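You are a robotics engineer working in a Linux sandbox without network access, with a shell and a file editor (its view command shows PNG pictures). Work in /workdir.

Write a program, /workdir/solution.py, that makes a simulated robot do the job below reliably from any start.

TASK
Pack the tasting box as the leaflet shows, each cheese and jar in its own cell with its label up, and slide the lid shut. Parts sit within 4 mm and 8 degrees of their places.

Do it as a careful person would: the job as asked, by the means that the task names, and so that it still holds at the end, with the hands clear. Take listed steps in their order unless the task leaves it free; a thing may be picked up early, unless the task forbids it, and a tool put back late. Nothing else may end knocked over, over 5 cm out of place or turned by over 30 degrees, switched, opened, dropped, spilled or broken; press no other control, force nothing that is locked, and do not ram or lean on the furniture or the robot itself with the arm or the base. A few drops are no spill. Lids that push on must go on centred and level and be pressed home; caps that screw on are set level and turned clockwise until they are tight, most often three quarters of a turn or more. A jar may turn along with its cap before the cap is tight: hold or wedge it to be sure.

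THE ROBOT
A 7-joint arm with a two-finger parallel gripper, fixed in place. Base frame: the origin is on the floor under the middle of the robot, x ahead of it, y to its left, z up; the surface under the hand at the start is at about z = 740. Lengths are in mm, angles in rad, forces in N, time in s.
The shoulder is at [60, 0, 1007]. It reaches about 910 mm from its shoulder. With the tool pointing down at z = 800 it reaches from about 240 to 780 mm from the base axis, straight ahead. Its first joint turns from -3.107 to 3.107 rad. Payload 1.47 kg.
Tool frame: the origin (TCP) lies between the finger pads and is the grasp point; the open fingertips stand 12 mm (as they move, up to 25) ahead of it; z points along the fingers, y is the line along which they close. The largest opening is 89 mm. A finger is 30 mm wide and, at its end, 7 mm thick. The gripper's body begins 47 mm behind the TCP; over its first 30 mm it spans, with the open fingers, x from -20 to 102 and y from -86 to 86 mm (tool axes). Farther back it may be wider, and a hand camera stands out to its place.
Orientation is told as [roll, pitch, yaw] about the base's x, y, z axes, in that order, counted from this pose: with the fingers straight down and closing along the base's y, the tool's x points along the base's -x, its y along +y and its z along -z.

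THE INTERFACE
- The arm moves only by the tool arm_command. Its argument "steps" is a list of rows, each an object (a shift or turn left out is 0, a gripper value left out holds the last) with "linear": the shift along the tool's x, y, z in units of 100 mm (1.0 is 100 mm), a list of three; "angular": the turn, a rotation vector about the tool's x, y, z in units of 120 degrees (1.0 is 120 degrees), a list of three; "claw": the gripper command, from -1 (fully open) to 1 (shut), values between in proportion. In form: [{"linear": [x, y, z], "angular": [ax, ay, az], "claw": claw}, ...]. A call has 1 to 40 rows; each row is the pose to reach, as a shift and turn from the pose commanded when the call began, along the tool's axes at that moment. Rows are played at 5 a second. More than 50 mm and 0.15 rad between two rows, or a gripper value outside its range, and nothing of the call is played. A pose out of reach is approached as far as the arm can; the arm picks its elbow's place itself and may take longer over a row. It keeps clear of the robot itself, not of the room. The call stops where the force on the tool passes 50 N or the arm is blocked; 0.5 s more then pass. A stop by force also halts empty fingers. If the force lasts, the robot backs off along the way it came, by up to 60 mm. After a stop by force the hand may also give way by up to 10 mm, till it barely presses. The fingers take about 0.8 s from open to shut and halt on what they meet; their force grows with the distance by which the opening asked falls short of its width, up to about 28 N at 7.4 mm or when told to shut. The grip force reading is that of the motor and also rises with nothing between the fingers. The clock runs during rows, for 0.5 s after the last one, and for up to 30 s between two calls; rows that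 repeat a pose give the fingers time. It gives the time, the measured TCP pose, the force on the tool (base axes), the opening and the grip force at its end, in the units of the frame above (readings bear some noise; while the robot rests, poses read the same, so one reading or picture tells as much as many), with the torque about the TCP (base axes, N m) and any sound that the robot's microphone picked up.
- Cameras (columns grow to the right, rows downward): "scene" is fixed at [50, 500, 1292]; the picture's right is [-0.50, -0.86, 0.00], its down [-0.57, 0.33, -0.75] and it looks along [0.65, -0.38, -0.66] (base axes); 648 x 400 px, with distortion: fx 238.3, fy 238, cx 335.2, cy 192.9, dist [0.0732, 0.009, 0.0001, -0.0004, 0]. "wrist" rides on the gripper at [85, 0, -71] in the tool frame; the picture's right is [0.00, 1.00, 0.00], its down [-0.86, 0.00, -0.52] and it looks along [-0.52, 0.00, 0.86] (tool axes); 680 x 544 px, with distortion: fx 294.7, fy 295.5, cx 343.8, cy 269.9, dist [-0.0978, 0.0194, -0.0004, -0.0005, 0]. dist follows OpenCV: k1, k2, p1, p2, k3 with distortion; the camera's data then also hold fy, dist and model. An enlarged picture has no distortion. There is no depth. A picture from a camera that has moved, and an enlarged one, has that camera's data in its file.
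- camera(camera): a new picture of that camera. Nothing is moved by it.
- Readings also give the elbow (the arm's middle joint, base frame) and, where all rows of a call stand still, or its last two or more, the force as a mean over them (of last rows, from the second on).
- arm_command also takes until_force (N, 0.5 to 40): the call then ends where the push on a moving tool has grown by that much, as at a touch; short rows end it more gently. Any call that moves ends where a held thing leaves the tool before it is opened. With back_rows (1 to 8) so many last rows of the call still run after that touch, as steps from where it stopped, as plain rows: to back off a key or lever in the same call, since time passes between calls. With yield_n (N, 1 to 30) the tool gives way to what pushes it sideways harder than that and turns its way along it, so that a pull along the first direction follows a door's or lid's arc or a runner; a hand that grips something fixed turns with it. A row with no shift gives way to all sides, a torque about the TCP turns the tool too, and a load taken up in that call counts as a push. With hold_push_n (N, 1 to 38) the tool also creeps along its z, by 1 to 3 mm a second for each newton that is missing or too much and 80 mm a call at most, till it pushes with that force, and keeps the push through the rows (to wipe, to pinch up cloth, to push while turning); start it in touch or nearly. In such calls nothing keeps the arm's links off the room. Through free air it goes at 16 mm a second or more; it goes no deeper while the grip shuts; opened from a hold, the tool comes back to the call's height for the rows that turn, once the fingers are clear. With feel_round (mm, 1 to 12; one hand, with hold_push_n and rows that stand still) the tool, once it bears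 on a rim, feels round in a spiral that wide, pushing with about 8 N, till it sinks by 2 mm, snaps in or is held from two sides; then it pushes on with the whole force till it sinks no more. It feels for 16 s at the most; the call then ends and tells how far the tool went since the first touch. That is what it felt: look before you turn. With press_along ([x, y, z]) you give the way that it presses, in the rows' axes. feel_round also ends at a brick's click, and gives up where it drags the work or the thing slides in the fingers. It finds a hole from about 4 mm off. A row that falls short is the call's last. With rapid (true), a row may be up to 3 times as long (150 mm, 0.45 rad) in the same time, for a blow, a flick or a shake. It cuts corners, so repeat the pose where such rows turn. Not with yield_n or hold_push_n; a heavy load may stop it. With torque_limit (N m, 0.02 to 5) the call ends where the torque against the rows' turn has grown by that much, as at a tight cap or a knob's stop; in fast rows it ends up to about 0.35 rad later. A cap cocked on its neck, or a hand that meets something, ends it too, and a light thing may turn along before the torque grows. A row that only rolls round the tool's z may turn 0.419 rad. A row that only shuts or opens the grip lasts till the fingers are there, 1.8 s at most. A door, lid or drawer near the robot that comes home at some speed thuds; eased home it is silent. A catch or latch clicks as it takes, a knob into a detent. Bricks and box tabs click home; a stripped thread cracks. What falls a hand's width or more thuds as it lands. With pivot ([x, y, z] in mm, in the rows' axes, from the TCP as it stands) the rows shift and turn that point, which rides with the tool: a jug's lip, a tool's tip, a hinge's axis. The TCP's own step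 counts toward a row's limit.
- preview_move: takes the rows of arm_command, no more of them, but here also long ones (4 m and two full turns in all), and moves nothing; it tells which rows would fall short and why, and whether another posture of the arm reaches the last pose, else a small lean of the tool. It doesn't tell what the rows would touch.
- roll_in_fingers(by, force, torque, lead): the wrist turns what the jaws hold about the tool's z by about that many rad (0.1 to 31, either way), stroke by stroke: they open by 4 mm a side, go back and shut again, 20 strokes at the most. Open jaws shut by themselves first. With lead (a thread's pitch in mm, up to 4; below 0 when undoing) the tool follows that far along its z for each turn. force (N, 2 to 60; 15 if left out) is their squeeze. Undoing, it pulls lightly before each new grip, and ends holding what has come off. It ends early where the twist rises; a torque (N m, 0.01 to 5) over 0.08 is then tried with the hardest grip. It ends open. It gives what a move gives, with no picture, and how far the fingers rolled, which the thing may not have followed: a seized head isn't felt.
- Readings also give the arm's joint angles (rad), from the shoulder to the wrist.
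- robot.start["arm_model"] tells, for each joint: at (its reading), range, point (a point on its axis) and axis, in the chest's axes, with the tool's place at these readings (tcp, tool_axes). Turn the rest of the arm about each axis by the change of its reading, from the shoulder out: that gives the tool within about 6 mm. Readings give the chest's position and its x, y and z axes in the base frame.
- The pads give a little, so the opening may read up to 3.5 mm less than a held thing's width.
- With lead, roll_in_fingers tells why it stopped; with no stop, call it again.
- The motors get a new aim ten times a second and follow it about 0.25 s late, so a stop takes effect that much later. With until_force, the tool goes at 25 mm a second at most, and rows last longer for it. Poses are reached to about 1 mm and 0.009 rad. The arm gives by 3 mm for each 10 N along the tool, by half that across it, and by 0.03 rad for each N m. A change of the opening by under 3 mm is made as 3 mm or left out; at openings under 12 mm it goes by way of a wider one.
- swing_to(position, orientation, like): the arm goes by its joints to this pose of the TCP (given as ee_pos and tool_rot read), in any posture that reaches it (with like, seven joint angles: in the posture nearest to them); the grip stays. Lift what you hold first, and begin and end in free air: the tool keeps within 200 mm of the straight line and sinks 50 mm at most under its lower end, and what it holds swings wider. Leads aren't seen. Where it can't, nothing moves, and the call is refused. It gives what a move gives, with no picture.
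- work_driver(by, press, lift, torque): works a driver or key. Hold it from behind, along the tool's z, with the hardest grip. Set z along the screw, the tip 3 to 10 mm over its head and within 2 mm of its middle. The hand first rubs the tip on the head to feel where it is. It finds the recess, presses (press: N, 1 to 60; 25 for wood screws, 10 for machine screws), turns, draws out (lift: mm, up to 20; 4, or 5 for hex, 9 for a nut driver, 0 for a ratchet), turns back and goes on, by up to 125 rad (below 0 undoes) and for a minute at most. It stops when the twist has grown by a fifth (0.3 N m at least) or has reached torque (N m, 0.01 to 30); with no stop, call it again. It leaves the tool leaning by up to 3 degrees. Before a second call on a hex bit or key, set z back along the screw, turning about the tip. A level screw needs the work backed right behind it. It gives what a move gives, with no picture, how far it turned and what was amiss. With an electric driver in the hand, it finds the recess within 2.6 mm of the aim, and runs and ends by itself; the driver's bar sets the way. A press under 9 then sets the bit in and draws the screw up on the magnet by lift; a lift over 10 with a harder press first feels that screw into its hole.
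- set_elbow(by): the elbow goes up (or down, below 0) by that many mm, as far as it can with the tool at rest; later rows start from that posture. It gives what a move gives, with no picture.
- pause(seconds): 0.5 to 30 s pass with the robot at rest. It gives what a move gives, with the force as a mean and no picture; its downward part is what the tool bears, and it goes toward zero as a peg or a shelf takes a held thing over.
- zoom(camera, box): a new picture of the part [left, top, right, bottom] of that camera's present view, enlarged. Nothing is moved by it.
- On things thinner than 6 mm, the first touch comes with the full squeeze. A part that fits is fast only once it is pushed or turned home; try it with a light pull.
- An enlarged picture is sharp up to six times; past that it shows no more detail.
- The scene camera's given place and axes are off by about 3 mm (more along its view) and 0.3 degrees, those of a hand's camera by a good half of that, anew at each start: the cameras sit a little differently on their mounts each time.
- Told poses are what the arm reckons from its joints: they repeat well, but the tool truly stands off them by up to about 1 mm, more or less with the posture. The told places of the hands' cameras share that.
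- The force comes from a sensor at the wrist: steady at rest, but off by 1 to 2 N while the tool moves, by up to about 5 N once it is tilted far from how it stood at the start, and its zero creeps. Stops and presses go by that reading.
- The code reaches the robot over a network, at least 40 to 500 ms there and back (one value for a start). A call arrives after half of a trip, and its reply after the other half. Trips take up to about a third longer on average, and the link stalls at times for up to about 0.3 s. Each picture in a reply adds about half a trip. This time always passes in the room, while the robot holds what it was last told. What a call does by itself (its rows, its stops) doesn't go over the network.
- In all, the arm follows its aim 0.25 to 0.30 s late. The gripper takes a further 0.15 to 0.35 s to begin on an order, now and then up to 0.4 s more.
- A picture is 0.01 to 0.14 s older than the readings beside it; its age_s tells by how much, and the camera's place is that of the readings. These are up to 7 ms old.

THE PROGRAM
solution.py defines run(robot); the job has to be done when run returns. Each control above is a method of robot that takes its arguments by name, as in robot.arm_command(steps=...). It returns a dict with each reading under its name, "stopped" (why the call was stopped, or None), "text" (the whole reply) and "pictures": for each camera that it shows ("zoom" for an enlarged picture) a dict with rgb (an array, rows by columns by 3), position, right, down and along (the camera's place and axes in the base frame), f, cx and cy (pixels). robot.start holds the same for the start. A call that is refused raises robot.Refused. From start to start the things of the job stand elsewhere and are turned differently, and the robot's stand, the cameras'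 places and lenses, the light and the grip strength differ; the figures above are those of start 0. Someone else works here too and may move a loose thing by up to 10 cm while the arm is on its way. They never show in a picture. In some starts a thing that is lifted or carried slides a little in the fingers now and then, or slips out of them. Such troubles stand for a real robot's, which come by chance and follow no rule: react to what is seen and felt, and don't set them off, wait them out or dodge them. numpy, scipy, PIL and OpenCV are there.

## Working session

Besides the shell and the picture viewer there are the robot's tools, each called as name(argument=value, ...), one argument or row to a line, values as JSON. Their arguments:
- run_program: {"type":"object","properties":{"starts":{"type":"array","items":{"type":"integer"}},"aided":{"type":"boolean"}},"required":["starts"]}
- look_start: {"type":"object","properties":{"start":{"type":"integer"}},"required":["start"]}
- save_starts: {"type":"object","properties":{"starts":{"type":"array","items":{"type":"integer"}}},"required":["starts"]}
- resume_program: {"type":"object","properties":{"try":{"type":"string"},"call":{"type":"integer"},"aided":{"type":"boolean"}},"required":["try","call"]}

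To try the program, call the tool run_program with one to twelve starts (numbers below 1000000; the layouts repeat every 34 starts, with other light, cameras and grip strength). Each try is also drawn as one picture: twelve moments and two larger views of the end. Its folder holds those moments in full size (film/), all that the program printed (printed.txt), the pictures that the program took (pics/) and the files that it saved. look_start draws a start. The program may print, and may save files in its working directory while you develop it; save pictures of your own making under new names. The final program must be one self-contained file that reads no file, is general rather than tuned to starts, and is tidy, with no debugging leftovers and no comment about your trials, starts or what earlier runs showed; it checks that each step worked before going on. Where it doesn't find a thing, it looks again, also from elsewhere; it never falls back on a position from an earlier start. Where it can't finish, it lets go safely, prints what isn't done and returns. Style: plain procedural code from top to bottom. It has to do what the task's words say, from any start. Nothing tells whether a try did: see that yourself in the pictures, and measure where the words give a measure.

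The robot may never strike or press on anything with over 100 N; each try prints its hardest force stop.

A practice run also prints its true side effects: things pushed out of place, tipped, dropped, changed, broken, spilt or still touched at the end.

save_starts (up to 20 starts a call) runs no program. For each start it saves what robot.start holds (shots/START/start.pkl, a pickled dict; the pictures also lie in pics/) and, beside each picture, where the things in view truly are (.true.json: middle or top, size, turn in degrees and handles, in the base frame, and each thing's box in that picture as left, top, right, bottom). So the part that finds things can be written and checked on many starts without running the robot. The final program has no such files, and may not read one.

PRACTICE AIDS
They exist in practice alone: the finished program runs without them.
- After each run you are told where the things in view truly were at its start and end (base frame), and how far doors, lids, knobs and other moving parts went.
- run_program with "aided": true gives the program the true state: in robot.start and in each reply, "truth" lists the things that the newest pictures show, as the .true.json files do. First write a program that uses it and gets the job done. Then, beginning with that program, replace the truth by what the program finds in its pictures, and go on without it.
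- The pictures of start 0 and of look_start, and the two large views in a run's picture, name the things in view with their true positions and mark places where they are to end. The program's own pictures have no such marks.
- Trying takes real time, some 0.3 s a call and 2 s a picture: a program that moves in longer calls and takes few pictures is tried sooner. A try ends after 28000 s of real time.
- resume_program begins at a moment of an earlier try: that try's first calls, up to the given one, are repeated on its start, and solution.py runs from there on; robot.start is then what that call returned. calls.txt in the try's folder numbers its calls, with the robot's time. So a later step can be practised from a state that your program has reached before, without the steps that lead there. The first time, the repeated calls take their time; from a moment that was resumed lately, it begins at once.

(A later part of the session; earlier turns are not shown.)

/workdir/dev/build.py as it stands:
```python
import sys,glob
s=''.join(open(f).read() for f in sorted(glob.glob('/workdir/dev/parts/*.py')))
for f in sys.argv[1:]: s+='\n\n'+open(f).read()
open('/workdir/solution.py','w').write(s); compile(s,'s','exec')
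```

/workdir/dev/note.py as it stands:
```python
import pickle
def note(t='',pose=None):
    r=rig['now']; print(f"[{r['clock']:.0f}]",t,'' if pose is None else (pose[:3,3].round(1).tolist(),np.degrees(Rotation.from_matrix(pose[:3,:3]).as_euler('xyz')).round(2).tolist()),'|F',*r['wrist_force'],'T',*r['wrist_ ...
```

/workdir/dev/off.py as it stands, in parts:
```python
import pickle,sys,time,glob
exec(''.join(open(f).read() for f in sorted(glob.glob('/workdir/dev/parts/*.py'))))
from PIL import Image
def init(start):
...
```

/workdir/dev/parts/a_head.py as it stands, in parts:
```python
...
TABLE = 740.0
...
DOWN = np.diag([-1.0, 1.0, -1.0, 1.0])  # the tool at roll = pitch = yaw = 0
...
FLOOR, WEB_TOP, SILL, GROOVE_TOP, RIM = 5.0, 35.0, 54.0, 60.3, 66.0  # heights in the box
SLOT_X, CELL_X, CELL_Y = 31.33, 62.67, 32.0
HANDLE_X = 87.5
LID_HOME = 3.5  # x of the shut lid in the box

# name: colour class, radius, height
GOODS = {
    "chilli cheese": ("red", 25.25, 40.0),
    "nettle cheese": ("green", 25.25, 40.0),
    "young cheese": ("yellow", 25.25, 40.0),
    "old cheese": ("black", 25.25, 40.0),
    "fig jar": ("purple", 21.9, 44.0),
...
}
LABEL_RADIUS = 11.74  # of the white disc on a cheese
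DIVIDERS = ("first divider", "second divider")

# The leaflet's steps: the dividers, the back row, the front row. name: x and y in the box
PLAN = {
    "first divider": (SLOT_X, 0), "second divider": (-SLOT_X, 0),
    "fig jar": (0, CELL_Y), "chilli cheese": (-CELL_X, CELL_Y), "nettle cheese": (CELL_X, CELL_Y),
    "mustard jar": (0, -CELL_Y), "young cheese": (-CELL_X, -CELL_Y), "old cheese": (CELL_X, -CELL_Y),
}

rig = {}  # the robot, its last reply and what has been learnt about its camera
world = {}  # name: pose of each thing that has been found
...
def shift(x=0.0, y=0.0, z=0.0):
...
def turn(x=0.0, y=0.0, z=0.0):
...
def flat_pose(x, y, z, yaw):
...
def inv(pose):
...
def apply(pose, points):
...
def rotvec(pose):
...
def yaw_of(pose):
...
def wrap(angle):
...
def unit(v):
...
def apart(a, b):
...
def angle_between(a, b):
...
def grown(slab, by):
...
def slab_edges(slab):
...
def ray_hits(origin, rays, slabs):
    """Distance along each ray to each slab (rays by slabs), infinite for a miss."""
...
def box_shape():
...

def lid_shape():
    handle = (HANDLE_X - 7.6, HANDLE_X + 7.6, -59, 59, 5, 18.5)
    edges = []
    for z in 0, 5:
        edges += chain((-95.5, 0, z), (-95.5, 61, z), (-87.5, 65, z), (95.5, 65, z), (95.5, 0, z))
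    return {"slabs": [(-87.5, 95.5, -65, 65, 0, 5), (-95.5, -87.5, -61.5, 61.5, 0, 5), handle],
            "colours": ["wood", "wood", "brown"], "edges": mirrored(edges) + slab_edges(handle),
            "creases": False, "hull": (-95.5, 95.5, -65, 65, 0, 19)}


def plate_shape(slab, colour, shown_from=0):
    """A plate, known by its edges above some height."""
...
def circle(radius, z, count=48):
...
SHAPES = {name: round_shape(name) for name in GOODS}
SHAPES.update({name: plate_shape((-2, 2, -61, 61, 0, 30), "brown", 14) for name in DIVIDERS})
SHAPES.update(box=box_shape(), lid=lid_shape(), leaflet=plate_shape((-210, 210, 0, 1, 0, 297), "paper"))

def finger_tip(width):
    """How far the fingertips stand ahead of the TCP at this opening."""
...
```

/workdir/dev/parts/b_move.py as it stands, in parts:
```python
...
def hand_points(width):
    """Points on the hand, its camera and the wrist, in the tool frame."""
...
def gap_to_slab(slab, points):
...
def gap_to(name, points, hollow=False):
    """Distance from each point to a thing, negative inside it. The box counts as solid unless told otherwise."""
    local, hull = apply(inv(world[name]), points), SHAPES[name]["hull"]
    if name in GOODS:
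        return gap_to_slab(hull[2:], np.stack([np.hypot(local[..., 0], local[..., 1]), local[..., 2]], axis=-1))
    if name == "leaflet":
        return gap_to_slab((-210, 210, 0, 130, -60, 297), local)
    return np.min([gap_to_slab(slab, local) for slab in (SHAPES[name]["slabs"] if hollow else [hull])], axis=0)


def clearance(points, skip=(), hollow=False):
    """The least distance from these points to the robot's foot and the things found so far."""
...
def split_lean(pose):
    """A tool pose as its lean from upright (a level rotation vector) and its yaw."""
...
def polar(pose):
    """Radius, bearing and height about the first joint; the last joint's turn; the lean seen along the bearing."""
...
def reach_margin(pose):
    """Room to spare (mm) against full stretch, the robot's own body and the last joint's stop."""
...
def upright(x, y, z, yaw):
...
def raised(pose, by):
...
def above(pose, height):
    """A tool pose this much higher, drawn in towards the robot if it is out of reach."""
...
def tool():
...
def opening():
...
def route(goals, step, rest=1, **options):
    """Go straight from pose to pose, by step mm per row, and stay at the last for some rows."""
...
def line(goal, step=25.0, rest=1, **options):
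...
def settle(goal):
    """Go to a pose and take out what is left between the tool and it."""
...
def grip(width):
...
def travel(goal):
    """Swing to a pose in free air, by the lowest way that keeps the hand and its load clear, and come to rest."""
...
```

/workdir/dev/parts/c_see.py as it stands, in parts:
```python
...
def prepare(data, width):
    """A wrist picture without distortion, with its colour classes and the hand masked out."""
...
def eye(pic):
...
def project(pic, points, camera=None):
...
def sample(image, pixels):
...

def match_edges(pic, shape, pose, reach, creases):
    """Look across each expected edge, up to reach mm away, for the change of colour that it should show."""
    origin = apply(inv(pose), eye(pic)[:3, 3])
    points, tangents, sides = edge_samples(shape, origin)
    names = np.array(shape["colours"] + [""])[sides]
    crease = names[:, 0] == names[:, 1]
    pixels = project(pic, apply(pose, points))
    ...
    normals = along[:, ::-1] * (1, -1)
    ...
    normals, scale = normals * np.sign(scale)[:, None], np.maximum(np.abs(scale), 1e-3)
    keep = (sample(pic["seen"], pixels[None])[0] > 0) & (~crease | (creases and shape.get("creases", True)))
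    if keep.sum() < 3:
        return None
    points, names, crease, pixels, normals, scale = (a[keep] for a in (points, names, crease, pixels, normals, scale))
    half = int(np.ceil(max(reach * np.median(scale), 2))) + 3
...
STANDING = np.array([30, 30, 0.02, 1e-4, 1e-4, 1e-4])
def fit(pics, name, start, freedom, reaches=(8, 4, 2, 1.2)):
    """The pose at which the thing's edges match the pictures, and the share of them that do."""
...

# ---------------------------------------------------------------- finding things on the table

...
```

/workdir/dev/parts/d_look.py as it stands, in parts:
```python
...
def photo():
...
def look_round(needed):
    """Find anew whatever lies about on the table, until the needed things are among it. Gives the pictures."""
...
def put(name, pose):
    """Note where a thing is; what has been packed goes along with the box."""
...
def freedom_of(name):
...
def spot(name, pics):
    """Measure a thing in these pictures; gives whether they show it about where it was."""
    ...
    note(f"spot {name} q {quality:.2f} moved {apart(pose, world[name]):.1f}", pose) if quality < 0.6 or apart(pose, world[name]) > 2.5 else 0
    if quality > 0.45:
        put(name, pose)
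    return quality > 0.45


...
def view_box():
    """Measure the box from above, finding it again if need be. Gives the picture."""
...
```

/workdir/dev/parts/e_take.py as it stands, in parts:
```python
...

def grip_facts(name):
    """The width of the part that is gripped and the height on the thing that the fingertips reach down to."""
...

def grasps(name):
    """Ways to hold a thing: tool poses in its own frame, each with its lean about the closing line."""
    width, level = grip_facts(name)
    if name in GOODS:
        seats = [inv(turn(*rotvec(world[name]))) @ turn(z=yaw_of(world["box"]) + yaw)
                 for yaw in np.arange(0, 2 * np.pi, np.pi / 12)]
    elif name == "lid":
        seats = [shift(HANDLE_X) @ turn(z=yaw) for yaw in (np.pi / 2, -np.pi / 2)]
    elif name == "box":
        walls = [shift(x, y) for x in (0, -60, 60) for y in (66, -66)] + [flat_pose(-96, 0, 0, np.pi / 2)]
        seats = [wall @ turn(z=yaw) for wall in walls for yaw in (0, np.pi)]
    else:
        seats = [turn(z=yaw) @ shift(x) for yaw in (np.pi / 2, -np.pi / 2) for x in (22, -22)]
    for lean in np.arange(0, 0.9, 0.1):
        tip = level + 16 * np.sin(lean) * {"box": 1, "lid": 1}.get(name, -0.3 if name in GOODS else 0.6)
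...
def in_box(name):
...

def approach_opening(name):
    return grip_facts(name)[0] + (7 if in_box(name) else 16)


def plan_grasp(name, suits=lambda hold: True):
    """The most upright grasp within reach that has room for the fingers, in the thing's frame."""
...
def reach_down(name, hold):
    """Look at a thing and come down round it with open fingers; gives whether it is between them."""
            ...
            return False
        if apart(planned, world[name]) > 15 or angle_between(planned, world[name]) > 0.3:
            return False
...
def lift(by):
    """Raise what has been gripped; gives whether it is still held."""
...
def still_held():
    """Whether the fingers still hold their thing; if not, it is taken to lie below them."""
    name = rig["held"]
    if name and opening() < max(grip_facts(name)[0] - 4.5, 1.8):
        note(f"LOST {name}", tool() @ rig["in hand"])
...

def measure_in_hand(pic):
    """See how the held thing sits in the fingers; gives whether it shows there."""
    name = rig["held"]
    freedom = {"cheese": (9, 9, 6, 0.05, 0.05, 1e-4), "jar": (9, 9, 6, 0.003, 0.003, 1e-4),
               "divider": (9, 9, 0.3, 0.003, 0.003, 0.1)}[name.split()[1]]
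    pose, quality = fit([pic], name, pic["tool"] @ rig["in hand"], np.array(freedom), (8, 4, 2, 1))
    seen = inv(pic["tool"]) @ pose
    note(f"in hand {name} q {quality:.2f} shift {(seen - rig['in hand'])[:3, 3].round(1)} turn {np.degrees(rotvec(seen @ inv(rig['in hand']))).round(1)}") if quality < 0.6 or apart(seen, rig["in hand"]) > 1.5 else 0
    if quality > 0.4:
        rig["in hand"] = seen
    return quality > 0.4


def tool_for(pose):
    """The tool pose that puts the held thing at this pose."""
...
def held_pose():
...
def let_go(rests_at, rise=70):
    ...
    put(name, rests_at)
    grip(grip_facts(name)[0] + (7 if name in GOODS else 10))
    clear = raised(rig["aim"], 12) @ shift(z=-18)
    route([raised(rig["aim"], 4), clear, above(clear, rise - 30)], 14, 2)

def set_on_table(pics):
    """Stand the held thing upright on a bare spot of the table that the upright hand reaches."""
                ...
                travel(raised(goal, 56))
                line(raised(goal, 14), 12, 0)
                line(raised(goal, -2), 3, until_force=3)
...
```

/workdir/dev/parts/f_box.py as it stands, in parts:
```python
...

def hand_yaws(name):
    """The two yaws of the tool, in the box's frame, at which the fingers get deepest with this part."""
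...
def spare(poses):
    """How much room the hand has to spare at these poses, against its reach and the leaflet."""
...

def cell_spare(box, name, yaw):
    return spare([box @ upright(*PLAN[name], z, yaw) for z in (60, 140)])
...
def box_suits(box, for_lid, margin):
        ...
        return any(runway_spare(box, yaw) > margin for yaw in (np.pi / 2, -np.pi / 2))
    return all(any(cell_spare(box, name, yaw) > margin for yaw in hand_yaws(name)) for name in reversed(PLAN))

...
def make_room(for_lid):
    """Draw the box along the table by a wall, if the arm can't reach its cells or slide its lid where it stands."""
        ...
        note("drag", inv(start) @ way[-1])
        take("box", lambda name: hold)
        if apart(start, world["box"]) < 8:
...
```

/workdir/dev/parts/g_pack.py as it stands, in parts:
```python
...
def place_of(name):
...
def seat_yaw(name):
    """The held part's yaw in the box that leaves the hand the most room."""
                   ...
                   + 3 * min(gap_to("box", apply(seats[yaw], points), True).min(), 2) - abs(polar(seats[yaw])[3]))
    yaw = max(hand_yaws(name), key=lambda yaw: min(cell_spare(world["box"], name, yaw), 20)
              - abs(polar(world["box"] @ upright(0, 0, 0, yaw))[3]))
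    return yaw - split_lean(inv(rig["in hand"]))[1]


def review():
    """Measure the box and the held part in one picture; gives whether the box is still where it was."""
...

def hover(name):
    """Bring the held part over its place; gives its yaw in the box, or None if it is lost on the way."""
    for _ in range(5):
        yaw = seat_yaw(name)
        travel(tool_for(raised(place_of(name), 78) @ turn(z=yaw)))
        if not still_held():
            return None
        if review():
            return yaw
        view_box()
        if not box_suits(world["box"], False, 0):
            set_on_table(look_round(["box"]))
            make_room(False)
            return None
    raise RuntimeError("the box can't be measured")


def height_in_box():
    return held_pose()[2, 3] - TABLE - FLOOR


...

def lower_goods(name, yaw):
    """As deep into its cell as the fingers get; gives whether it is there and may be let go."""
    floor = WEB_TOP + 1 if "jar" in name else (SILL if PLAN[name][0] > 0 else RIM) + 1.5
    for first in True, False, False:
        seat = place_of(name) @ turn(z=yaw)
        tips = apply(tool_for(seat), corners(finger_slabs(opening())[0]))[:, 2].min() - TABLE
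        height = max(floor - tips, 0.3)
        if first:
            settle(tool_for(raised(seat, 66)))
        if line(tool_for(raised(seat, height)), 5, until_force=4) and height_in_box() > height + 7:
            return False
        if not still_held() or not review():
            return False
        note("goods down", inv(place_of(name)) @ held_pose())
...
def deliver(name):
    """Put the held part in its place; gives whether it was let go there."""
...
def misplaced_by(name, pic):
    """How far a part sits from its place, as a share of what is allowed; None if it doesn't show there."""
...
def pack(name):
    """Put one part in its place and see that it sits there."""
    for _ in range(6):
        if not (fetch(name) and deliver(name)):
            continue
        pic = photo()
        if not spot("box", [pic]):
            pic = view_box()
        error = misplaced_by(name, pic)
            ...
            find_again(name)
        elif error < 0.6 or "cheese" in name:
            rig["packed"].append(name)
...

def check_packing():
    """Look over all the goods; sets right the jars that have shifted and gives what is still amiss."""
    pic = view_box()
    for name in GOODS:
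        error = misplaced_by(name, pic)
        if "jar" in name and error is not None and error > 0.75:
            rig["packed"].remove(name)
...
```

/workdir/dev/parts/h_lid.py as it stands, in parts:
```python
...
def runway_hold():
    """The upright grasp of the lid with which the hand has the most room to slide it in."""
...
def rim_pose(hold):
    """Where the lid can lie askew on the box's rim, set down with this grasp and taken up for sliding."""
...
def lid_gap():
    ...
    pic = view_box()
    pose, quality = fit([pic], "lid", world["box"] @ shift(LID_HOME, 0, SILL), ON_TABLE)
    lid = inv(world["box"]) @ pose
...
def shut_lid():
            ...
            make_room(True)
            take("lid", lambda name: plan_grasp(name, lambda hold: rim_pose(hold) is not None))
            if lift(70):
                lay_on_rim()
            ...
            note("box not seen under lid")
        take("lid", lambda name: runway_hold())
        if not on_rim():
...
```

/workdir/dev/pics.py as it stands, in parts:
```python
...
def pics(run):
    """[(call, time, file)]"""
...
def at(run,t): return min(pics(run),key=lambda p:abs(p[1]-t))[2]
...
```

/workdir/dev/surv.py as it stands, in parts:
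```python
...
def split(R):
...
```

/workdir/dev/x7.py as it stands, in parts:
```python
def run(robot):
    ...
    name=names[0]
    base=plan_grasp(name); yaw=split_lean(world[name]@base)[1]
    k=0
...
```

run_program(
  starts=[3,9],
)

```text
start 3: the program ran to its end; ended at 768 s after 501 calls; force stops 0; side effects: none; picture: runs/016_start3/film.png
truly, at the start (base frame, mm): open tasting box middle [602.0, 134.0, 773.0], turned -97.0 degrees; cross divider middle [543.0, 492.0, 761.0], turned -112.0 degrees; cross divider middle [520.0, 437.0, 761.0], turned -112.0 degrees; baby chilli cheese middle [417.0, 468.0, 760.0], turned 97.0 degrees; mini fig jam jar middle [464.0, 251.0, 762.0], turned -144.0 degrees; baby nettle cheese middle [405.0, 567.0, 760.0], turned 86.0 degrees; baby young cheese middle [459.0, 333.0, 760.0], turned 138.0 degrees; mini mustard jar middle [542.0, 302.0, 762.0], turned 109.0 degrees; baby old cheese middle [435.0, 159.0, 760.0], turned -62.0 degrees; sliding box lid middle [421.0, -29.0, 761.0], turned 90.0 degrees; lid rest middle [360.0, -5.0, 747.0], turned -100.0 degrees
truly, at the end (base frame, mm): open tasting box middle [602.0, 134.0, 773.0], turned -97.0 degrees; cross divider middle [543.0, 492.0, 761.0], turned -112.0 degrees; cross divider middle [520.0, 437.0, 761.0], turned -112.0 degrees; baby chilli cheese middle [417.0, 468.0, 760.0], turned 97.0 degrees; mini fig jam jar middle [464.0, 251.0, 762.0], turned -144.0 degrees; baby nettle cheese middle [405.0, 567.0, 760.0], turned 86.0 degrees; baby young cheese middle [443.0, 356.0, 760.0], turned 150.0 degrees; mini mustard jar middle [542.0, 302.0, 762.0], turned 109.0 degrees; baby old cheese middle [435.0, 159.0,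 760.0], turned -62.0 degrees; sliding box lid middle [421.0, -29.0, 761.0], turned 90.0 degrees; divider block middle [531.0, 464.0, 748.0], turned -112.0 degrees; lid rest middle [360.0, -5.0, 747.0], turned -100.0 degrees; leaflet middle [850.0, 224.0, 873.0], turned -94.0 degrees
28.0 | 12 | 42.5 | h 0.5 d [ 0.3 -0.8] w 48.8 48.8 f 0.0 | h 13.5 d [-1.  -4.3] w 49.2 48.8 f 0.1
28.0 | 12 | 46.5 | h 0.5 d [ 0.1 -0.7] w 48.4 48.4 f 0.0 | h 13.5 d [-4.4 -4.9] w 48.4 48.4 f 0.0
28.0 | -12 | 42.5 | h 0.5 d [0.3 0.4] w 47.6 47.6 f 0.0 | h 13.5 d [6.7 1.1] w 47.2 47.2 f 0.0
28.0 | -12 | 46.5 | h 0.5 d [-0.2 -0.7] w 47.6 46.8 f 0.0 | h 13.5 d [ 1.4 -0. ] w 47.2 46.8 f 0.1
31.0 | 12 | 42.5 | h 0.5 d [ 0.1 -1.4] w 46.4 46.4 f 0.0 | h 10.5 d [ 0.  -0.3] w 46.4 46.4 f 0.1
31.0 | 12 | 46.5 | h 0.5 d [ 0.  -1.2] w 46.8 46.8 f 0.0 | h 10.5 d [-0.1 -0.4] w 46.8 46.8 f 0.0
31.0 | -12 | 42.5 | h 0.5 d [-0.3 -0.4] w 46.4 46.4 f 0.1 | h 10.5 d [-7.3 -5.2] w 46.4 46.4 f 0.0
31.0 | -12 | 46.5 | h 0.5 d [-0.2 -0.3] w 46.8 46.8 f 0.1 | h 10.5 d [ 0.6 -0.6] w 46.8 46.8 f 0.1
28.0 | 12 | 42.5 | h 0.5 d [ 0.2 -0.7] w 46.8 46.8 f 0.0 | h 13.5 d [4.4 0.6] w 46.8 46.8 f 0.1
28.0 | 12 | 46.5 | h 0.5 d [ 0.1 -0.4] w 47.2 46.8 f 0.1 | h 13.5 d [ 0.1 -0.9] w 47.2 47.2 f 0.1
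28.0 | -12 | 42.5 | h 0.5 d [ 0.5 -1.1] w 46.8 46.8 f 0.0 | h 13.5 d [ -5.6 -10.2] w 46.8 46.8 f 0.1
28.0 | -12 | 46.5 | h 0.5 d [ 0.8 -0.6] w 47.2 47.2 f 0.0 | h 13.5 d [0.1 0.1] w 47.2 46.8 f 0.1
31.0 | 12 | 42.5 | h 0.5 d [ 0.1 -0.3] w 46.4 46.4 f 0.1 | h 10.5 d [4.9 6.4] w 46.4 46.4 f 0.0
31.0 | 12 | 46.5 | h 0.5 d [-0.4 -0.5] w 46.8 46.8 f 0.1 | h 10.5 d [ 0.  -0.7] w 46.8 46.8 f 0.0
31.0 | -12 | 42.5 | h 0.5 d [-0.1 -1.2] w 46.4 46.4 f 0.0 | h 10.5 d [ 0.7 -0.3] w 46.4 46.4 f 0.0
31.0 | -12 | 46.5 | h 0.5 d [ 0.3 -0.5] w 46.8 46.8 f 0.0 | h 10.5 d [ 0. -1.] w 46.8 46.8 f 0.2

start 9: the program ran to its end; ended at 726 s after 515 calls; force stops 0; side effects: none; picture: runs/016_start9/film.png
truly, at the start (base frame, mm): open tasting box middle [419.0, 147.0, 773.0], turned 79.0 degrees; cross divider middle [549.0, 438.0, 761.0], turned -65.0 degrees; cross divider middle [574.0, 383.0, 761.0], turned -65.0 degrees; baby chilli cheese middle [283.0, 248.0, 760.0], turned -15.0 degrees; mini fig jam jar middle [267.0, 510.0, 762.0], turned -102.0 degrees; baby nettle cheese middle [569.0, 196.0, 760.0], turned -139.0 degrees; baby young cheese middle [411.0, 582.0, 760.0], turned -148.0 degrees; mini mustard jar middle [394.0, 399.0, 762.0], turned 29.0 degrees; baby old cheese middle [313.0, 378.0, 760.0], turned 18.0 degrees; sliding box lid middle [345.0, -163.0, 759.0], turned 156.0 degrees
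truly, at the end (base frame, mm): open tasting box middle [419.0, 147.0, 773.0], turned 79.0 degrees; cross divider middle [549.0, 438.0, 761.0], turned -65.0 degrees; cross divider middle [574.0, 383.0, 761.0], turned -65.0 degrees; baby chilli cheese middle [283.0, 248.0, 760.0], turned -15.0 degrees; mini fig jam jar middle [267.0, 510.0, 762.0], turned -102.0 degrees; baby nettle cheese middle [569.0, 196.0, 760.0], turned -139.0 degrees; baby young cheese middle [411.0, 582.0, 760.0], turned -148.0 degrees; mini mustard jar middle [394.0, 399.0, 762.0], turned 29.0 degrees; baby old cheese middle [322.0, 435.0, 760.0], turned -4.0 degrees; sliding box lid middle [345.0, -163.0, 759.0], turned 156.0 degrees; divider block middle [562.0, 410.0, 748.0], turned -65.0 degrees
28.0 | 12 | 42.5 | h 0.5 d [-0.2 -0.3] w 50.5 50.5 f 0.1 | h 13.5 d [-0.3 -6.5] w 50.5 50.5 f 0.1
28.0 | 12 | 46.5 | h 0.5 d [ 0.3 -0.2] w 50.5 50.5 f 0.1 | h 13.5 d [-0.1 -7.2] w 50.5 50.5 f 0.1
28.0 | -12 | 42.5 | h 0.5 d [ 0.3 -1.1] w 50.5 50.5 f 0.0 | h 13.5 d [-2.5 -1.8] w 50.2 50.2 f 0.0
28.0 | -12 | 46.5 | h 0.5 d [ 0.3 -0.7] w 50.5 50.5 f 0.0 | h 13.5 d [ 0.1 -1.1] w 50.2 50.2 f 0.0
31.0 | 12 | 42.5 | h 0.5 d [-0.2 -0.6] w 48.3 48.3 f 0.1 | h 10.5 d [-3.1  4. ] w 47.9 47.9 f 0.2
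31.0 | 12 | 46.5 | h 0.5 d [ 0.3 -0.5] w 47.9 47.9 f 0.0 | h 10.5 d [0.2 1.2] w 48.3 48.3 f 0.0
31.0 | -12 | 42.5 | h 0.5 d [ 0.2 -0.1] w 47.5 47.5 f 0.0 | h 10.5 d [0.6 0.7] w 47.5 47.5 f 0.1
31.0 | -12 | 46.5 | h 0.5 d [ 0.3 -0.5] w 47.9 47.9 f 0.1 | h 10.5 d [ 0.1 -0.4] w 47.5 47.5 f 0.0
28.0 | 12 | 42.5 | h 0.5 d [ 0.2 -1.2] w 47.9 47.9 f 0.1 | h 13.5 d [-4.6  3.2] w 47.9 47.9 f 0.1
28.0 | 12 | 46.5 | h 0.5 d [-0.5 -1.4] w 47.1 46.7 f 0.0 | h 13.5 d [-1.4 -1.2] w 47.1 46.7 f 0.1
28.0 | -12 | 42.5 | h 0.5 d [ 0.1 -0.5] w 47.1 47.1 f 0.0 | h 13.5 d [1.  1.3] w 46.7 46.7 f 0.1
28.0 | -12 | 46.5 | h 0.5 d [-0.2 -0.6] w 47.1 46.7 f 0.1 | h 13.5 d [-1.1 -0. ] w 47.1 46.7 f 0.1
31.0 | 12 | 42.5 | h 0.5 d [-0.4 -0.1] w 46.4 46.4 f 0.1 | h 10.5 d [0.8 3.6] w 46.4 46.4 f 0.0
31.0 | 12 | 46.5 | h 0.5 d [ 0.6 -1.2] w 46.7 46.7 f 0.0 | h 10.5 d [0.7 0. ] w 46.7 46.7 f 0.1
31.0 | -12 | 42.5 | h 0.5 d [-1.  -1.2] w 46.4 46.4 f 0.0 | h 10.5 d [-0.4  0.3] w 46.4 46.4 f 0.1
31.0 | -12 | 46.5 | h 0.5 d [ 0.9 -1.2] w 46.7 46.7 f 0.0 | h 10.5 d [-0.1  0.2] w 46.7 46.7 f 0.0
```

```bash
cd /workdir && cat > dev/t7.py <<'E'
exec(open('/workdir/dev/off.py').read())
import json
sys.path.insert(0,'dev'); import pics as PP
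def load(f,w=88):
    d=json.load(open(f[:-4]+'.json')); d['rgb']=np.array(Image.open(f).convert('RGB')); return prepare(d,w)
def stripe(pic,pose):
    pts=np.vstack([circle(r,40) for r in (6,7.5,9,10.5)])
    L=sample(pic['rgb'].mean(2),project(pic,apply(shift(*pose[:3,3]),pts))[None])[0]
    z=np.sum(L*np.exp(2j*np.arctan2(pts[:,1],pts[:,0])))/L.sum()
    return np.degrees(np.angle(z)/2),abs(z)
if __name__=='__main__':
  for run,st,name,xy in (('016_start3',3,'young cheese',(459,333)),('016_start9',9,'old cheese',(313,378))):
    init(pickle.load(open(f'shots/{st}/start.pkl','rb')))
    pose=shift(*xy,TABLE); out=[]
    for c,t,f in PP.pics(run):
        if 'zoom' not in f or t<62: continue
        pic=load(f); p,q=fit([pic],name,pose,STANDING,(14,8,4,2,1))
        if q>.5: pose=p; a,m=stripe(pic,p); out.append((round(a,1),round(m,2)))
    print(run,'tool yaw',np.degrees(split_lean(pic['tool'])[1]).round(1),[float(o[0]) for o in out[::2]],out[0])
E
python3 dev/t7.py
```

```text
016_start3 tool yaw -142.3 [48.6, 49.3, 52.9, 54.0, 56.7, 57.7, 62.0, 60.0, 60.1, 60.0, 60.3, 60.3, 60.3, 60.4, 59.7, 59.9, 60.5, 60.7, 60.4, 60.7, 60.1, 60.2, 60.2, 60.4, 60.7, 60.5, 59.2, 59.5, 59.4, 59.9, 59.9, 60.2] (np.float64(48.6), np.float64(0.09))
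016_start9 tool yaw -116.2 [-72.5, -72.7, -73.2, -73.0, -73.3, -73.8, -73.7] (np.float64(-72.5), np.float64(0.2))
```

```bash
cd /workdir
python3 - <<'E'
import re
def sub(f,a,b,c=1):
    p='/workdir/dev/parts/'+f+'.py'; s=open(p).read(); assert a in s,(f,a); open(p,'w').write(s.replace(a,b,c))
sub('a_head','''LABEL_RADIUS = 11.74  # of the white disc on a cheese
''','''LABEL_RADIUS = 11.74  # of the white disc on a cheese
FLATS = 46.7  # a cheese is this wide, and steadiest, when gripped 22.5 degrees off its label's stripe
OFF_CENTRE = 9.0  # held so far along the pads, a cheese goes into a corner with the fingers clear of both walls
''')
sub('a_head','''    "fig jar": (0, CELL_Y), "chilli cheese": (-CELL_X, CELL_Y), "nettle cheese": (CELL_X, CELL_Y),
    "mustard jar": (0, -CELL_Y), "young cheese": (-CELL_X, -CELL_Y), "old cheese": (CELL_X, -CELL_Y),
''','''    "chilli cheese": (-CELL_X, CELL_Y), "nettle cheese": (CELL_X, CELL_Y), "fig jar": (0, CELL_Y),
    "young cheese": (-CELL_X, -CELL_Y), "old cheese": (CELL_X, -CELL_Y), "mustard jar": (0, -CELL_Y),
''')
sub('a_head','''def lid_shape():
    handle = (HANDLE_X - 7.6, HANDLE_X + 7.6, -59, 59, 5, 18.5)
    edges = []
''','''def lid_shape():
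    edges = []
''')
sub('a_head','''(-95.5, -87.5, -61.5, 61.5, 0, 5), handle],''','''(-95.5, -87.5, -61.5, 61.5, 0, 5), HANDLE],''')
sub('a_head','slab_edges(handle),','slab_edges(HANDLE),')
sub('a_head','''HANDLE_X = 87.5
''','''HANDLE_X = 87.5
HANDLE = (HANDLE_X - 7.6, HANDLE_X + 7.6, -59, 59, 5, 18.5)
''')
sub('a_head','''SHAPES.update(box=box_shape(), lid=lid_shape(), leaflet=plate_shape((-210, 210, 0, 1, 0, 297), "paper"))''',
'''SHAPES.update(box=box_shape(), lid=lid_shape(), handle=plate_shape(HANDLE, "brown"),
              leaflet=plate_shape((-210, 210, 0, 1, 0, 297), "paper"))''')
sub('b_move','''        return gap_to_slab(hull[2:], np.stack([np.hypot(local[..., 0], local[..., 1]), local[..., 2]], axis=-1))''',
'''        radial = np.stack([np.hypot(local[..., 0], local[..., 1]), local[..., 2]], axis=-1)
        return gap_to_slab((-99, min(hull[1], FLATS / 2), *hull[4:]), radial)''')
sub('c_see','''# ---------------------------------------------------------------- finding things on the table''',
'''def along_stripe(pic, pose):
    """A cheese's pose, turned as little as will put its axes in step with the stripe on its label."""
    points = np.vstack([circle(radius, 40) for radius in (7.5, 9, 10.5)])
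    light = sample(pic["class"]["light"], project(pic, apply(pose, points))[None])[0]
    angle = np.angle(np.sum(light * np.exp(2j * np.arctan2(points[:, 1], points[:, 0])))) / 2
    return pose @ turn(z=wrap(8 * angle) / 8)


# ---------------------------------------------------------------- finding things on the table''')
sub('d_look','''    if quality > 0.45:
        put(name, pose)
    return quality > 0.45
''','''    if quality > 0.45:
        put(name, along_stripe(pics[-1], pose) if "cheese" in name else pose)
    return quality > 0.45
''')
E
cat > dev/t8.py <<'E'
exec(open('/workdir/dev/t7.py').read().split("if __name__")[0])
# stripe accuracy against truth on the close looks of run 014
init(pickle.load(open('shots/29/start.pkl','rb')))
for name,t,xy,yaw in (('chilli cheese',240.8,(399,457),82),('nettle cheese',280.5,(288,412),-34),('young cheese',374,(297,181),104),('old cheese',409.8,(353,316),-1)):
    pic=load(PP.at('014_start29',t)); p,q=fit([pic],name,shift(*xy,TABLE),STANDING)
    print(name,round(q,2),np.degrees(wrap(8*(yaw_of(along_stripe(pic,p))-np.radians(yaw)))/8).round(1))
E
python3 dev/t8.py; python3 dev/pics.py 014_start7 215,200,465,480 4 380 189 198 227 298
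```

```text
chilli cheese 0.88 -0.4
nettle cheese 0.83 -0.5
young cheese 0.85 -0.3
old cheese 0.85 -0.2
```

View /workdir/dev/m.png

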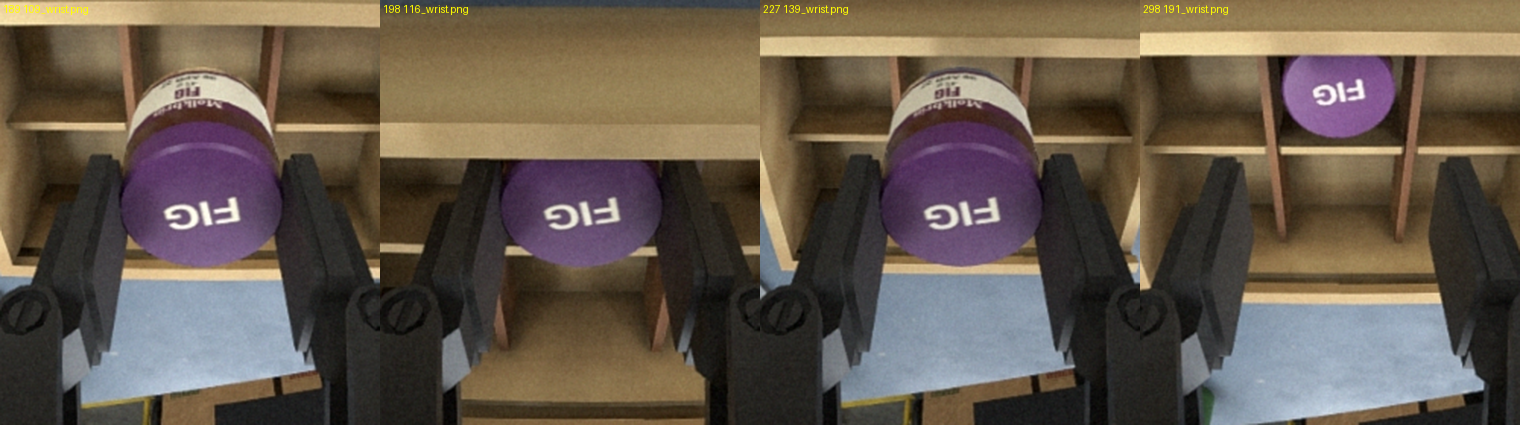

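```bash
cd /workdir && cat > dev/sub.py <<'E'
def sub(f,a,b,c=1):
    p='/workdir/dev/parts/'+f+'.py'; s=open(p).read(); assert a in s,(f,a); open(p,'w').write(s.replace(a,b,c))
def redo(f,name,new):
    """replace a top-level function"""
    import re
    p='/workdir/dev/parts/'+f+'.py'; s=open(p).read()
    m=re.search(r'^def '+name+r'\(.*?(?=^\S|\Z)',s[:],re.S|re.M) 
    i=s.index('def '+name+'('); m=re.search(r'\n\n\n(?=\S)|\n\Z',s[i:]); j=i+m.start()
    if new.strip(): s=s[:i]+new.strip('\n')+s[j:]
    else: s=s[:i].rstrip('\n')+s[j:]
    open(p,'w').write(s)
E
python3 - <<'E'
exec(open('/workdir/dev/sub.py').read())
sub('c_see','''    keep = (sample(pic["seen"], pixels[None])[0] > 0) & (~crease | (creases and shape.get("creases", True)))
''','''    keep = (sample(pic["seen"], pixels[None])[0] > 0) & (~crease | (creases and shape.get("creases", True)))
    if "skin" in shape and "box" in world:
        keep &= ~behind_box(pic, apply(pose, points))
''')
sub('c_see','''def match_edges(''','''def behind_box(pic, points):
    origin, points = apply(inv(world["box"]), eye(pic)[:3, 3]), apply(inv(world["box"]), points)
    walls = [grown(slab, 1.5) for slab in SHAPES["box"]["slabs"]]
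    return ray_hits(origin, unit(points - origin), walls).min(1) < np.linalg.norm(points - origin, axis=1)


def match_edges(''')
redo('e_take','grip_facts','''
def grip_width(name):
    if name in GOODS:
        return FLATS if "cheese" in name else 43.6
    return {"box": 8.0, "lid": 16.0}.get(name, 4.0)


def hold_at(name, tips, lean=0.0):
    """A grasp with the fingertips at this pose in the thing's frame; a lean above 0 lifts the camera."""
    return lean, tips @ turn(y=lean) @ DOWN @ shift(z=-finger_tip(grip_width(name)))


def round_yaws(name):
    """The directions from which a standing cheese or jar can be gripped."""
    if "cheese" in name:
        return np.arange(8) * np.pi / 4 + np.pi / 8
    return np.arange(24) * np.pi / 12 + yaw_of(world["box"]) - yaw_of(world[name])
''')
redo('e_take','grasps','''
def grasps(name):
    """Ways to hold a thing: tool poses in its own frame, each with its lean about the closing line."""
    if name in GOODS:
        seats, level, rise = [turn(z=yaw) for yaw in round_yaws(name)], 22.0, -5
    elif name == "lid":
        seats, level, rise = [shift(HANDLE_X) @ turn(z=yaw) for yaw in (np.pi / 2, -np.pi / 2)], 6.5, 16
    elif name == "box":
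        walls = [shift(x, y) for x in (0, -60, 60) for y in (66, -66)] + [flat_pose(-96, 0, 0, np.pi / 2)]
        seats, level, rise = [wall @ turn(z=yaw) for wall in walls for yaw in (0, np.pi)], 50.5, 16
    else:
        seats, level, rise = [turn(z=yaw) @ shift(x) for yaw in (np.pi / 2, -np.pi / 2) for x in (22, -22)], 16.0, 10
    return [hold_at(name, seat @ shift(z=level + rise * np.sin(lean)), lean) for lean in np.arange(0, 0.9, 0.1) for seat in seats]
''')
redo('e_take','approach_opening','''
def approach_opening(name):
    return grip_width(name) + (6 if in_box(name) else 16)
''')
redo('e_take','plan_grasp','''
def best_grasp(name, holds, suits=lambda hold: True):
    """The most upright of these grasps that is within reach and has room for the fingers; None if none has."""
    points = hand_points(approach_opening(name))
    best = (-np.inf, None)
    for lean, hold in holds:
        pose = world[name] @ hold
        if 3 * 12 - 100 * lean < best[0] or min(reach_margin(pose), reach_margin(raised(pose, 60))) < 0:
            continue
        room = min(clearance(apply(raised(pose, lift), points), [name], True) for lift in (0, 12, 25, 50, 110))
        score = 3 * min(room, 12) - 100 * lean - 60 * (not suits(hold)) - 2 * abs(polar(pose)[3])
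        if room > -1.5 and score > best[0]:
            best = (score, hold)
    return best[1]
''')
sub('e_take','angle_between(planned, world[name]) > 0.3','angle_between(planned, world[name]) > 0.2')
redo('e_take','take','''
def take(name, plan):
    """Grip a thing with the grasp that plan() gives, again if it has moved; gives False if there is no grasp."""
    width = grip_width(name)
    for _ in range(10):
        hold = plan()
        if hold is None:
            return False
        note(f"take {name} {polar(world[name] @ hold).round(2).tolist()}")
        if not reach_down(name, hold):
            continue
        grip(width - 5 if name in GOODS else 0)
        if -2 < opening() - width < (4.5 if name in GOODS else 1.5):
            centred = shift(y=-apply(inv(tool()) @ world[name], hold[:3, 3])[1] * (name != "box"))
            rig.update({"held": name, "in hand": centred @ inv(tool()) @ world[name], "aim": tool()})
            return True
        note("bad grip")
        grip(approach_opening(name))
        route([raised(tool(), 30), above(tool(), 80)], 15)
    raise RuntimeError(f"the {name} can't be gripped")
''')
sub('e_take','max(grip_facts(name)[0] - 4.5, 1.8)','max(grip_width(name) - 3, 1.8)')
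redo('e_take','measure_in_hand','''
def measure_in_hand(pic):
    """See how the held part sits in the fingers; gives False if it has slid."""
    name = rig["held"]
    pose, quality = fit([pic], name, pic["tool"] @ rig["in hand"], freedom_of(name), (8, 4, 2, 1))
    seen = inv(pic["tool"]) @ pose
    note(f"in hand {name} q {quality:.2f} shift {(seen - rig['in hand'])[:3, 3].round(1)} turn {np.degrees(rotvec(seen @ inv(rig['in hand']))).round(1)}") if quality < 0.6 or apart(seen, rig["in hand"]) > 1 else 0
    if name in GOODS and (quality < 0.55 or apart(seen, rig["in hand"]) > 2.5):
        return False
    if quality > 0.4:
        rig["in hand"] = seen
    return True
''')
sub('e_take','grip(grip_facts(name)[0] + (7 if name in GOODS else 10))','grip(grip_width(name) + (10 if name not in GOODS else 5 if in_box(name) else 14))')
sub('e_take','''    clear = raised(rig["aim"], 12) @ shift(z=-18)
    route([raised(rig["aim"], 4), clear, above(clear, rise - 30)], 14, 2)''','''    clear = raised(rig["aim"], 15) @ shift(z=-18)
    route([raised(rig["aim"], 4), clear, above(clear, rise - 33)], 14, 2)''')
sub('e_take','line(raised(goal, 14), 12, 0)','line(raised(goal, 16), 12, 0)')
redo('f_box','hand_yaws','''
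def stances(name):
    """The two ways for the upright hand to stand over a part's place, seen from the place.

    At a corner cell the fingers close across its diagonal and stand off towards the middle of the box.
    """
    if "cheese" not in name:
        return [turn(z=yaw) for yaw in (np.pi / 2, -np.pi / 2)]
    inward = np.arctan2(*-np.sign(PLAN[name][::-1]))
    return [turn(z=inward) @ shift(OFF_CENTRE) @ turn(z=flip) for flip in (0, np.pi)]
''')
redo('f_box','cell_spare','''
def cell_spare(box, name, stance):
    return spare([box @ shift(*PLAN[name], z) @ stance @ DOWN for z in (60, 140)])


def best_stance(name):
    return max(stances(name), key=lambda stance: min(cell_spare(world["box"], name, stance), 20)
               - abs(polar(world["box"] @ stance @ DOWN)[3]))
''')
sub('f_box','cell_spare(box, name, yaw) > margin for yaw in hand_yaws(name))','cell_spare(box, name, stance) > margin for stance in stances(name))')
sub('f_box','take("box", lambda name: hold)','take("box", lambda: hold)')
sub('g_pack','''    yaw = max(hand_yaws(name), key=lambda yaw: min(cell_spare(world["box"], name, yaw), 20)
              - abs(polar(world["box"] @ upright(0, 0, 0, yaw))[3]))
    return yaw - split_lean(inv(rig["in hand"]))[1]
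''','''    stance = best_stance(name)
    if "cheese" in name:
        stance = min(stances(name), key=lambda stance: abs(inv(stance @ DOWN)[0, 3] - rig["in hand"][0, 3]))
    return yaw_of(stance) - split_lean(inv(rig["in hand"]))[1]
''')
redo('g_pack','review','''
def box_stands(pic):
    """Measure the box; gives whether it is still where it was."""
    before = world["box"]
    return spot("box", [pic]) and apart(before, world["box"]) < 5 and angle_between(before, world["box"]) < 0.05
''')
redo('g_pack','hover','''
def hover(name):
    """Bring the held part over its place; gives its yaw in the box, or None if it has to be fetched anew."""
    for _ in range(5):
        yaw = seat_yaw(name)
        goal = tool_for(raised(place_of(name), 78) @ turn(z=yaw))
        if spare([goal, raised(goal, -78)]) < -8:
            break
        travel(goal)
        if not still_held():
            return None
        pic = photo()
        if not measure_in_hand(pic):
            break
        if box_stands(pic):
            return yaw
        view_box()
    set_on_table(look_round(["box"]))
    return None
''')
sub('g_pack','''        if review():
            line(tool_for(place_of''','''        pic = photo()
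        if measure_in_hand(pic) and box_stands(pic):
            line(tool_for(place_of''')
redo('g_pack','lower_goods','''
def lower_goods(name, yaw):
    """Down to the floor of its cell; gives whether it is near enough to let go."""
    seat = place_of(name) @ turn(z=yaw)
    settle(tool_for(raised(seat, 66)))
    line(tool_for(raised(seat, -0.3)), 5, until_force=4)
    note("goods down", inv(place_of(name)) @ held_pose())
    if not still_held() or height_in_box() > 13:
        return False
    if height_in_box() > 3:
        grip(grip_width(name) - 0.3)  # out of a hard squeeze it would spring aside
    return True
''')
redo('g_pack','fetch','''
def packing_grasp(name):
    """The grasp with which a part goes into the box; goods are held upright by their tops."""
    if name in DIVIDERS:
        return best_grasp(name, grasps(name))
    along = -inv(best_stance(name))[0, 3]
    level = WEB_TOP - FLOOR + 0.8 if "cheese" in name else 35.0
    return best_grasp(name, [hold_at(name, turn(z=yaw) @ shift(along, 0, level)) for yaw in round_yaws(name)])


def fetch(name):
    """Lift a part, first moving it to a better spot if need be; gives whether it is in the hand."""
    if take(name, lambda: packing_grasp(name)):
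        return lift(76 if in_box(name) else 58)
    pics = look_round([name])
    if not take(name, lambda: best_grasp(name, grasps(name))):
        raise RuntimeError(f"there is no way to grip the {name}")
    if lift(76 if in_box(name) else 58):
        set_on_table(pics)
    return False
''')
sub('g_pack','''    for _ in range(6):
        if not (fetch(name) and deliver(name)):''','''    for _ in range(10):
        if not in_box(name):
            make_room(False)
        if not (fetch(name) and deliver(name)):''')
sub('g_pack','elif error < 0.6 or "cheese" in name:','elif error < 0.7:')
redo('g_pack','check_packing','''
def check_packing():
    """Look over all the goods; gives those that are out of place."""
    pic = view_box()
    return [name for name in GOODS if (misplaced_by(name, pic) or 9) > 1]
''')
sub('z_run','            make_room(False)\n','')
sub('h_lid','''            take("lid", lambda name: plan_grasp(name, lambda hold: rim_pose(hold) is not None))
''','''            if not take("lid", lambda: best_grasp("lid", grasps("lid"), lambda hold: rim_pose(hold) is not None)):
                raise RuntimeError("there is no way to grip the lid")
''')
sub('h_lid','take("lid", lambda name: runway_hold())','take("lid", runway_hold)')
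sub('h_lid','fit([pic], "lid", world["box"] @ shift(LID_HOME','fit([pic], "handle", world["box"] @ shift(LID_HOME')
E
grep -n "grip_facts\|plan_grasp\|hand_yaws\|review(" dev/parts/*.py; python3 dev/build.py dev/note.py
cat > dev/log.sh <<'E'
#!/bin/bash
# log.sh RUN [grep pattern]
sed 's/|F.*//; s/stopped in row \([0-9]*\): the force on the tool changed.*/touch row \1/' /workdir/runs/$1/printed.txt | grep -E "${2:-.}" | cut -c1-${3:-150}
E
chmod +x dev/log.sh
cat >> dev/note.py <<'E'

_print=print
LOG=[]
def print(*a): LOG.append(' '.join(str(x) for x in a))
_run=run
def run(robot):
    try: _run(robot)
    except Exception:
        import traceback; LOG.append('CRASH '+traceback.format_exc()[-900:])
    open('log.txt','w').write('\n'.join(LOG)+'\n')
    _print(*[l.split('|F')[0][:900 if 'CRASH' in l else 110] for l in LOG if any(k in l for k in('LOST','FAILED','done','CRASH','Not done'))],sep='\n')
E
sed -i 's#printed.txt#log.txt#' dev/log.sh; python3 dev/build.py dev/note.py
```

```text
(no output)
```

run_program(
  starts=[29,7,3,9],
)

```text
start 29: the program ran to its end; ended at 504 s after 242 calls; force stops 0; side effects: none; picture: runs/017_start29/film.png
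truly, at the start (base frame, mm): open tasting box middle [470.0, 145.0, 773.0], turned -79.0 degrees; cross divider middle [531.0, 422.0, 761.0], turned -97.0 degrees; cross divider middle [524.0, 363.0, 761.0], turned -97.0 degrees; baby chilli cheese middle [399.0, 457.0, 760.0], turned 82.0 degrees; mini fig jam jar middle [531.0, 536.0, 762.0], turned 56.0 degrees; baby nettle cheese middle [288.0, 412.0, 760.0], turned -34.0 degrees; baby young cheese middle [297.0, 181.0, 760.0], turned 104.0 degrees; mini mustard jar middle [423.0, 544.0, 762.0], turned -111.0 degrees; baby old cheese middle [353.0, 316.0, 760.0], turned -1.0 degrees; sliding box lid middle [422.0, -107.0, 758.0], turned -16.0 degrees
truly, at the end (base frame, mm): open tasting box middle [475.0, 145.0, 773.0], turned -79.0 degrees; cross divider middle [481.0, 114.0, 760.0], turned -78.0 degrees; cross divider middle [469.0, 176.0, 760.0], turned -79.0 degrees; baby chilli cheese middle [496.0, 215.0, 765.0], turned -59.0 degrees; mini fig jam jar middle [508.0, 151.0, 767.0], turned 12.0 degrees; baby nettle cheese middle [517.0, 91.0, 765.0], turned -147.0 degrees; baby young cheese middle [432.0, 201.0, 765.0], turned 33.0 degrees; mini mustard jar middle [423.0, 544.0, 762.0], turned -111.0 degrees; baby old cheese middle [381.0, 67.0, 760.0], turned 50.0 degrees; sliding box lid middle [422.0, -107.0, 758.0], turned -16.0 degrees
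[219] LOST nettle cheese ([287.8, 412.1, 798.3], [0.11, -0.17, 10.14]) 
[420] LOST old cheese ([345.8, 127.0, 813.9], [0.02, 0.05, -7.68]) 
FAILED not to be seen: old cheese

start 7: the program ran to its end; ended at 758 s after 367 calls; force stops 0; side effects: none; picture: runs/017_start7/film.png
truly, at the start (base frame, mm): open tasting box middle [634.0, 89.0, 773.0], turned -108.0 degrees; cross divider middle [525.0, 376.0, 761.0], turned -87.0 degrees; cross divider middle [528.0, 316.0, 761.0], turned -87.0 degrees; baby chilli cheese middle [441.0, 516.0, 760.0], turned 56.0 degrees; mini fig jam jar middle [480.0, 142.0, 762.0], turned 113.0 degrees; baby nettle cheese middle [411.0, 309.0, 760.0], turned -67.0 degrees; baby young cheese middle [679.0, 478.0, 760.0], turned 132.0 degrees; mini mustard jar middle [480.0, 645.0, 762.0], turned 98.0 degrees; baby old cheese middle [412.0, 19.0, 760.0], turned 134.0 degrees; sliding box lid middle [617.0, -170.0, 759.0], turned -178.0 degrees; divider block middle [527.0, 346.0, 748.0], turned -87.0 degrees
truly, at the end (base frame, mm): open tasting box middle [648.0, 112.0, 773.0], turned -110.0 degrees; sliding box lid middle [646.0, 109.0, 803.0], turned -110.0 degrees; leaflet middle [883.0, 148.0, 873.0], turned -89.0 degrees; divider block middle [527.0, 346.0, 748.0], turned -87.0 degrees; lid rest middle [539.0, -199.0, 747.0], turned -83.0 degrees
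done ['young cheese']

start 3: the program ran to its end; ended at 486 s after 247 calls; force stops 0; side effects: none; picture: runs/017_start3/film.png
truly, at the start (base frame, mm): open tasting box middle [602.0, 134.0, 773.0], turned -97.0 degrees; cross divider middle [543.0, 492.0, 761.0], turned -112.0 degrees; cross divider middle [520.0, 437.0, 761.0], turned -112.0 degrees; baby chilli cheese middle [417.0, 468.0, 760.0], turned 97.0 degrees; mini fig jam jar middle [464.0, 251.0, 762.0], turned -144.0 degrees; baby nettle cheese middle [405.0, 567.0, 760.0], turned 86.0 degrees; baby young cheese middle [459.0, 333.0, 760.0], turned 138.0 degrees; mini mustard jar middle [542.0, 302.0, 762.0], turned 109.0 degrees; baby old cheese middle [435.0, 159.0, 760.0], turned -62.0 degrees; sliding box lid middle [421.0, -29.0, 761.0], turned 90.0 degrees; lid rest middle [360.0, -5.0, 747.0], turned -100.0 degrees
truly, at the end (base frame, mm): open tasting box middle [607.0, 139.0, 773.0], turned -97.0 degrees; sliding box lid middle [606.0, 135.0, 803.0], turned -97.0 degrees; leaflet middle [850.0, 224.0, 873.0], turned -94.0 degrees; lid rest middle [360.0, -5.0, 747.0], turned -100.0 degrees; divider block middle [531.0, 464.0, 748.0], turned -112.0 degrees
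done []

start 9: the program ran to its end; ended at 484 s after 272 calls; force stops 0; side effects: none; picture: runs/017_start9/film.png
truly, at the start (base frame, mm): open tasting box middle [419.0, 147.0, 773.0], turned 79.0 degrees; cross divider middle [549.0, 438.0, 761.0], turned -65.0 degrees; cross divider middle [574.0, 383.0, 761.0], turned -65.0 degrees; baby chilli cheese middle [283.0, 248.0, 760.0], turned -15.0 degrees; mini fig jam jar middle [267.0, 510.0, 762.0], turned -102.0 degrees; baby nettle cheese middle [569.0, 196.0, 760.0], turned -139.0 degrees; baby young cheese middle [411.0, 582.0, 760.0], turned -148.0 degrees; mini mustard jar middle [394.0, 399.0, 762.0], turned 29.0 degrees; baby old cheese middle [313.0, 378.0, 760.0], turned 18.0 degrees; sliding box lid middle [345.0, -163.0, 759.0], turned 156.0 degrees
truly, at the end (base frame, mm): open tasting box middle [419.0, 147.0, 773.0], turned 79.0 degrees; sliding box lid middle [419.0, 151.0, 803.0], turned 79.0 degrees; lid rest middle [361.0, -64.0, 747.0], turned -115.0 degrees; leaflet middle [757.0, 143.0, 873.0], turned -93.0 degrees; divider block middle [562.0, 410.0, 748.0], turned -65.0 degrees
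done []
```

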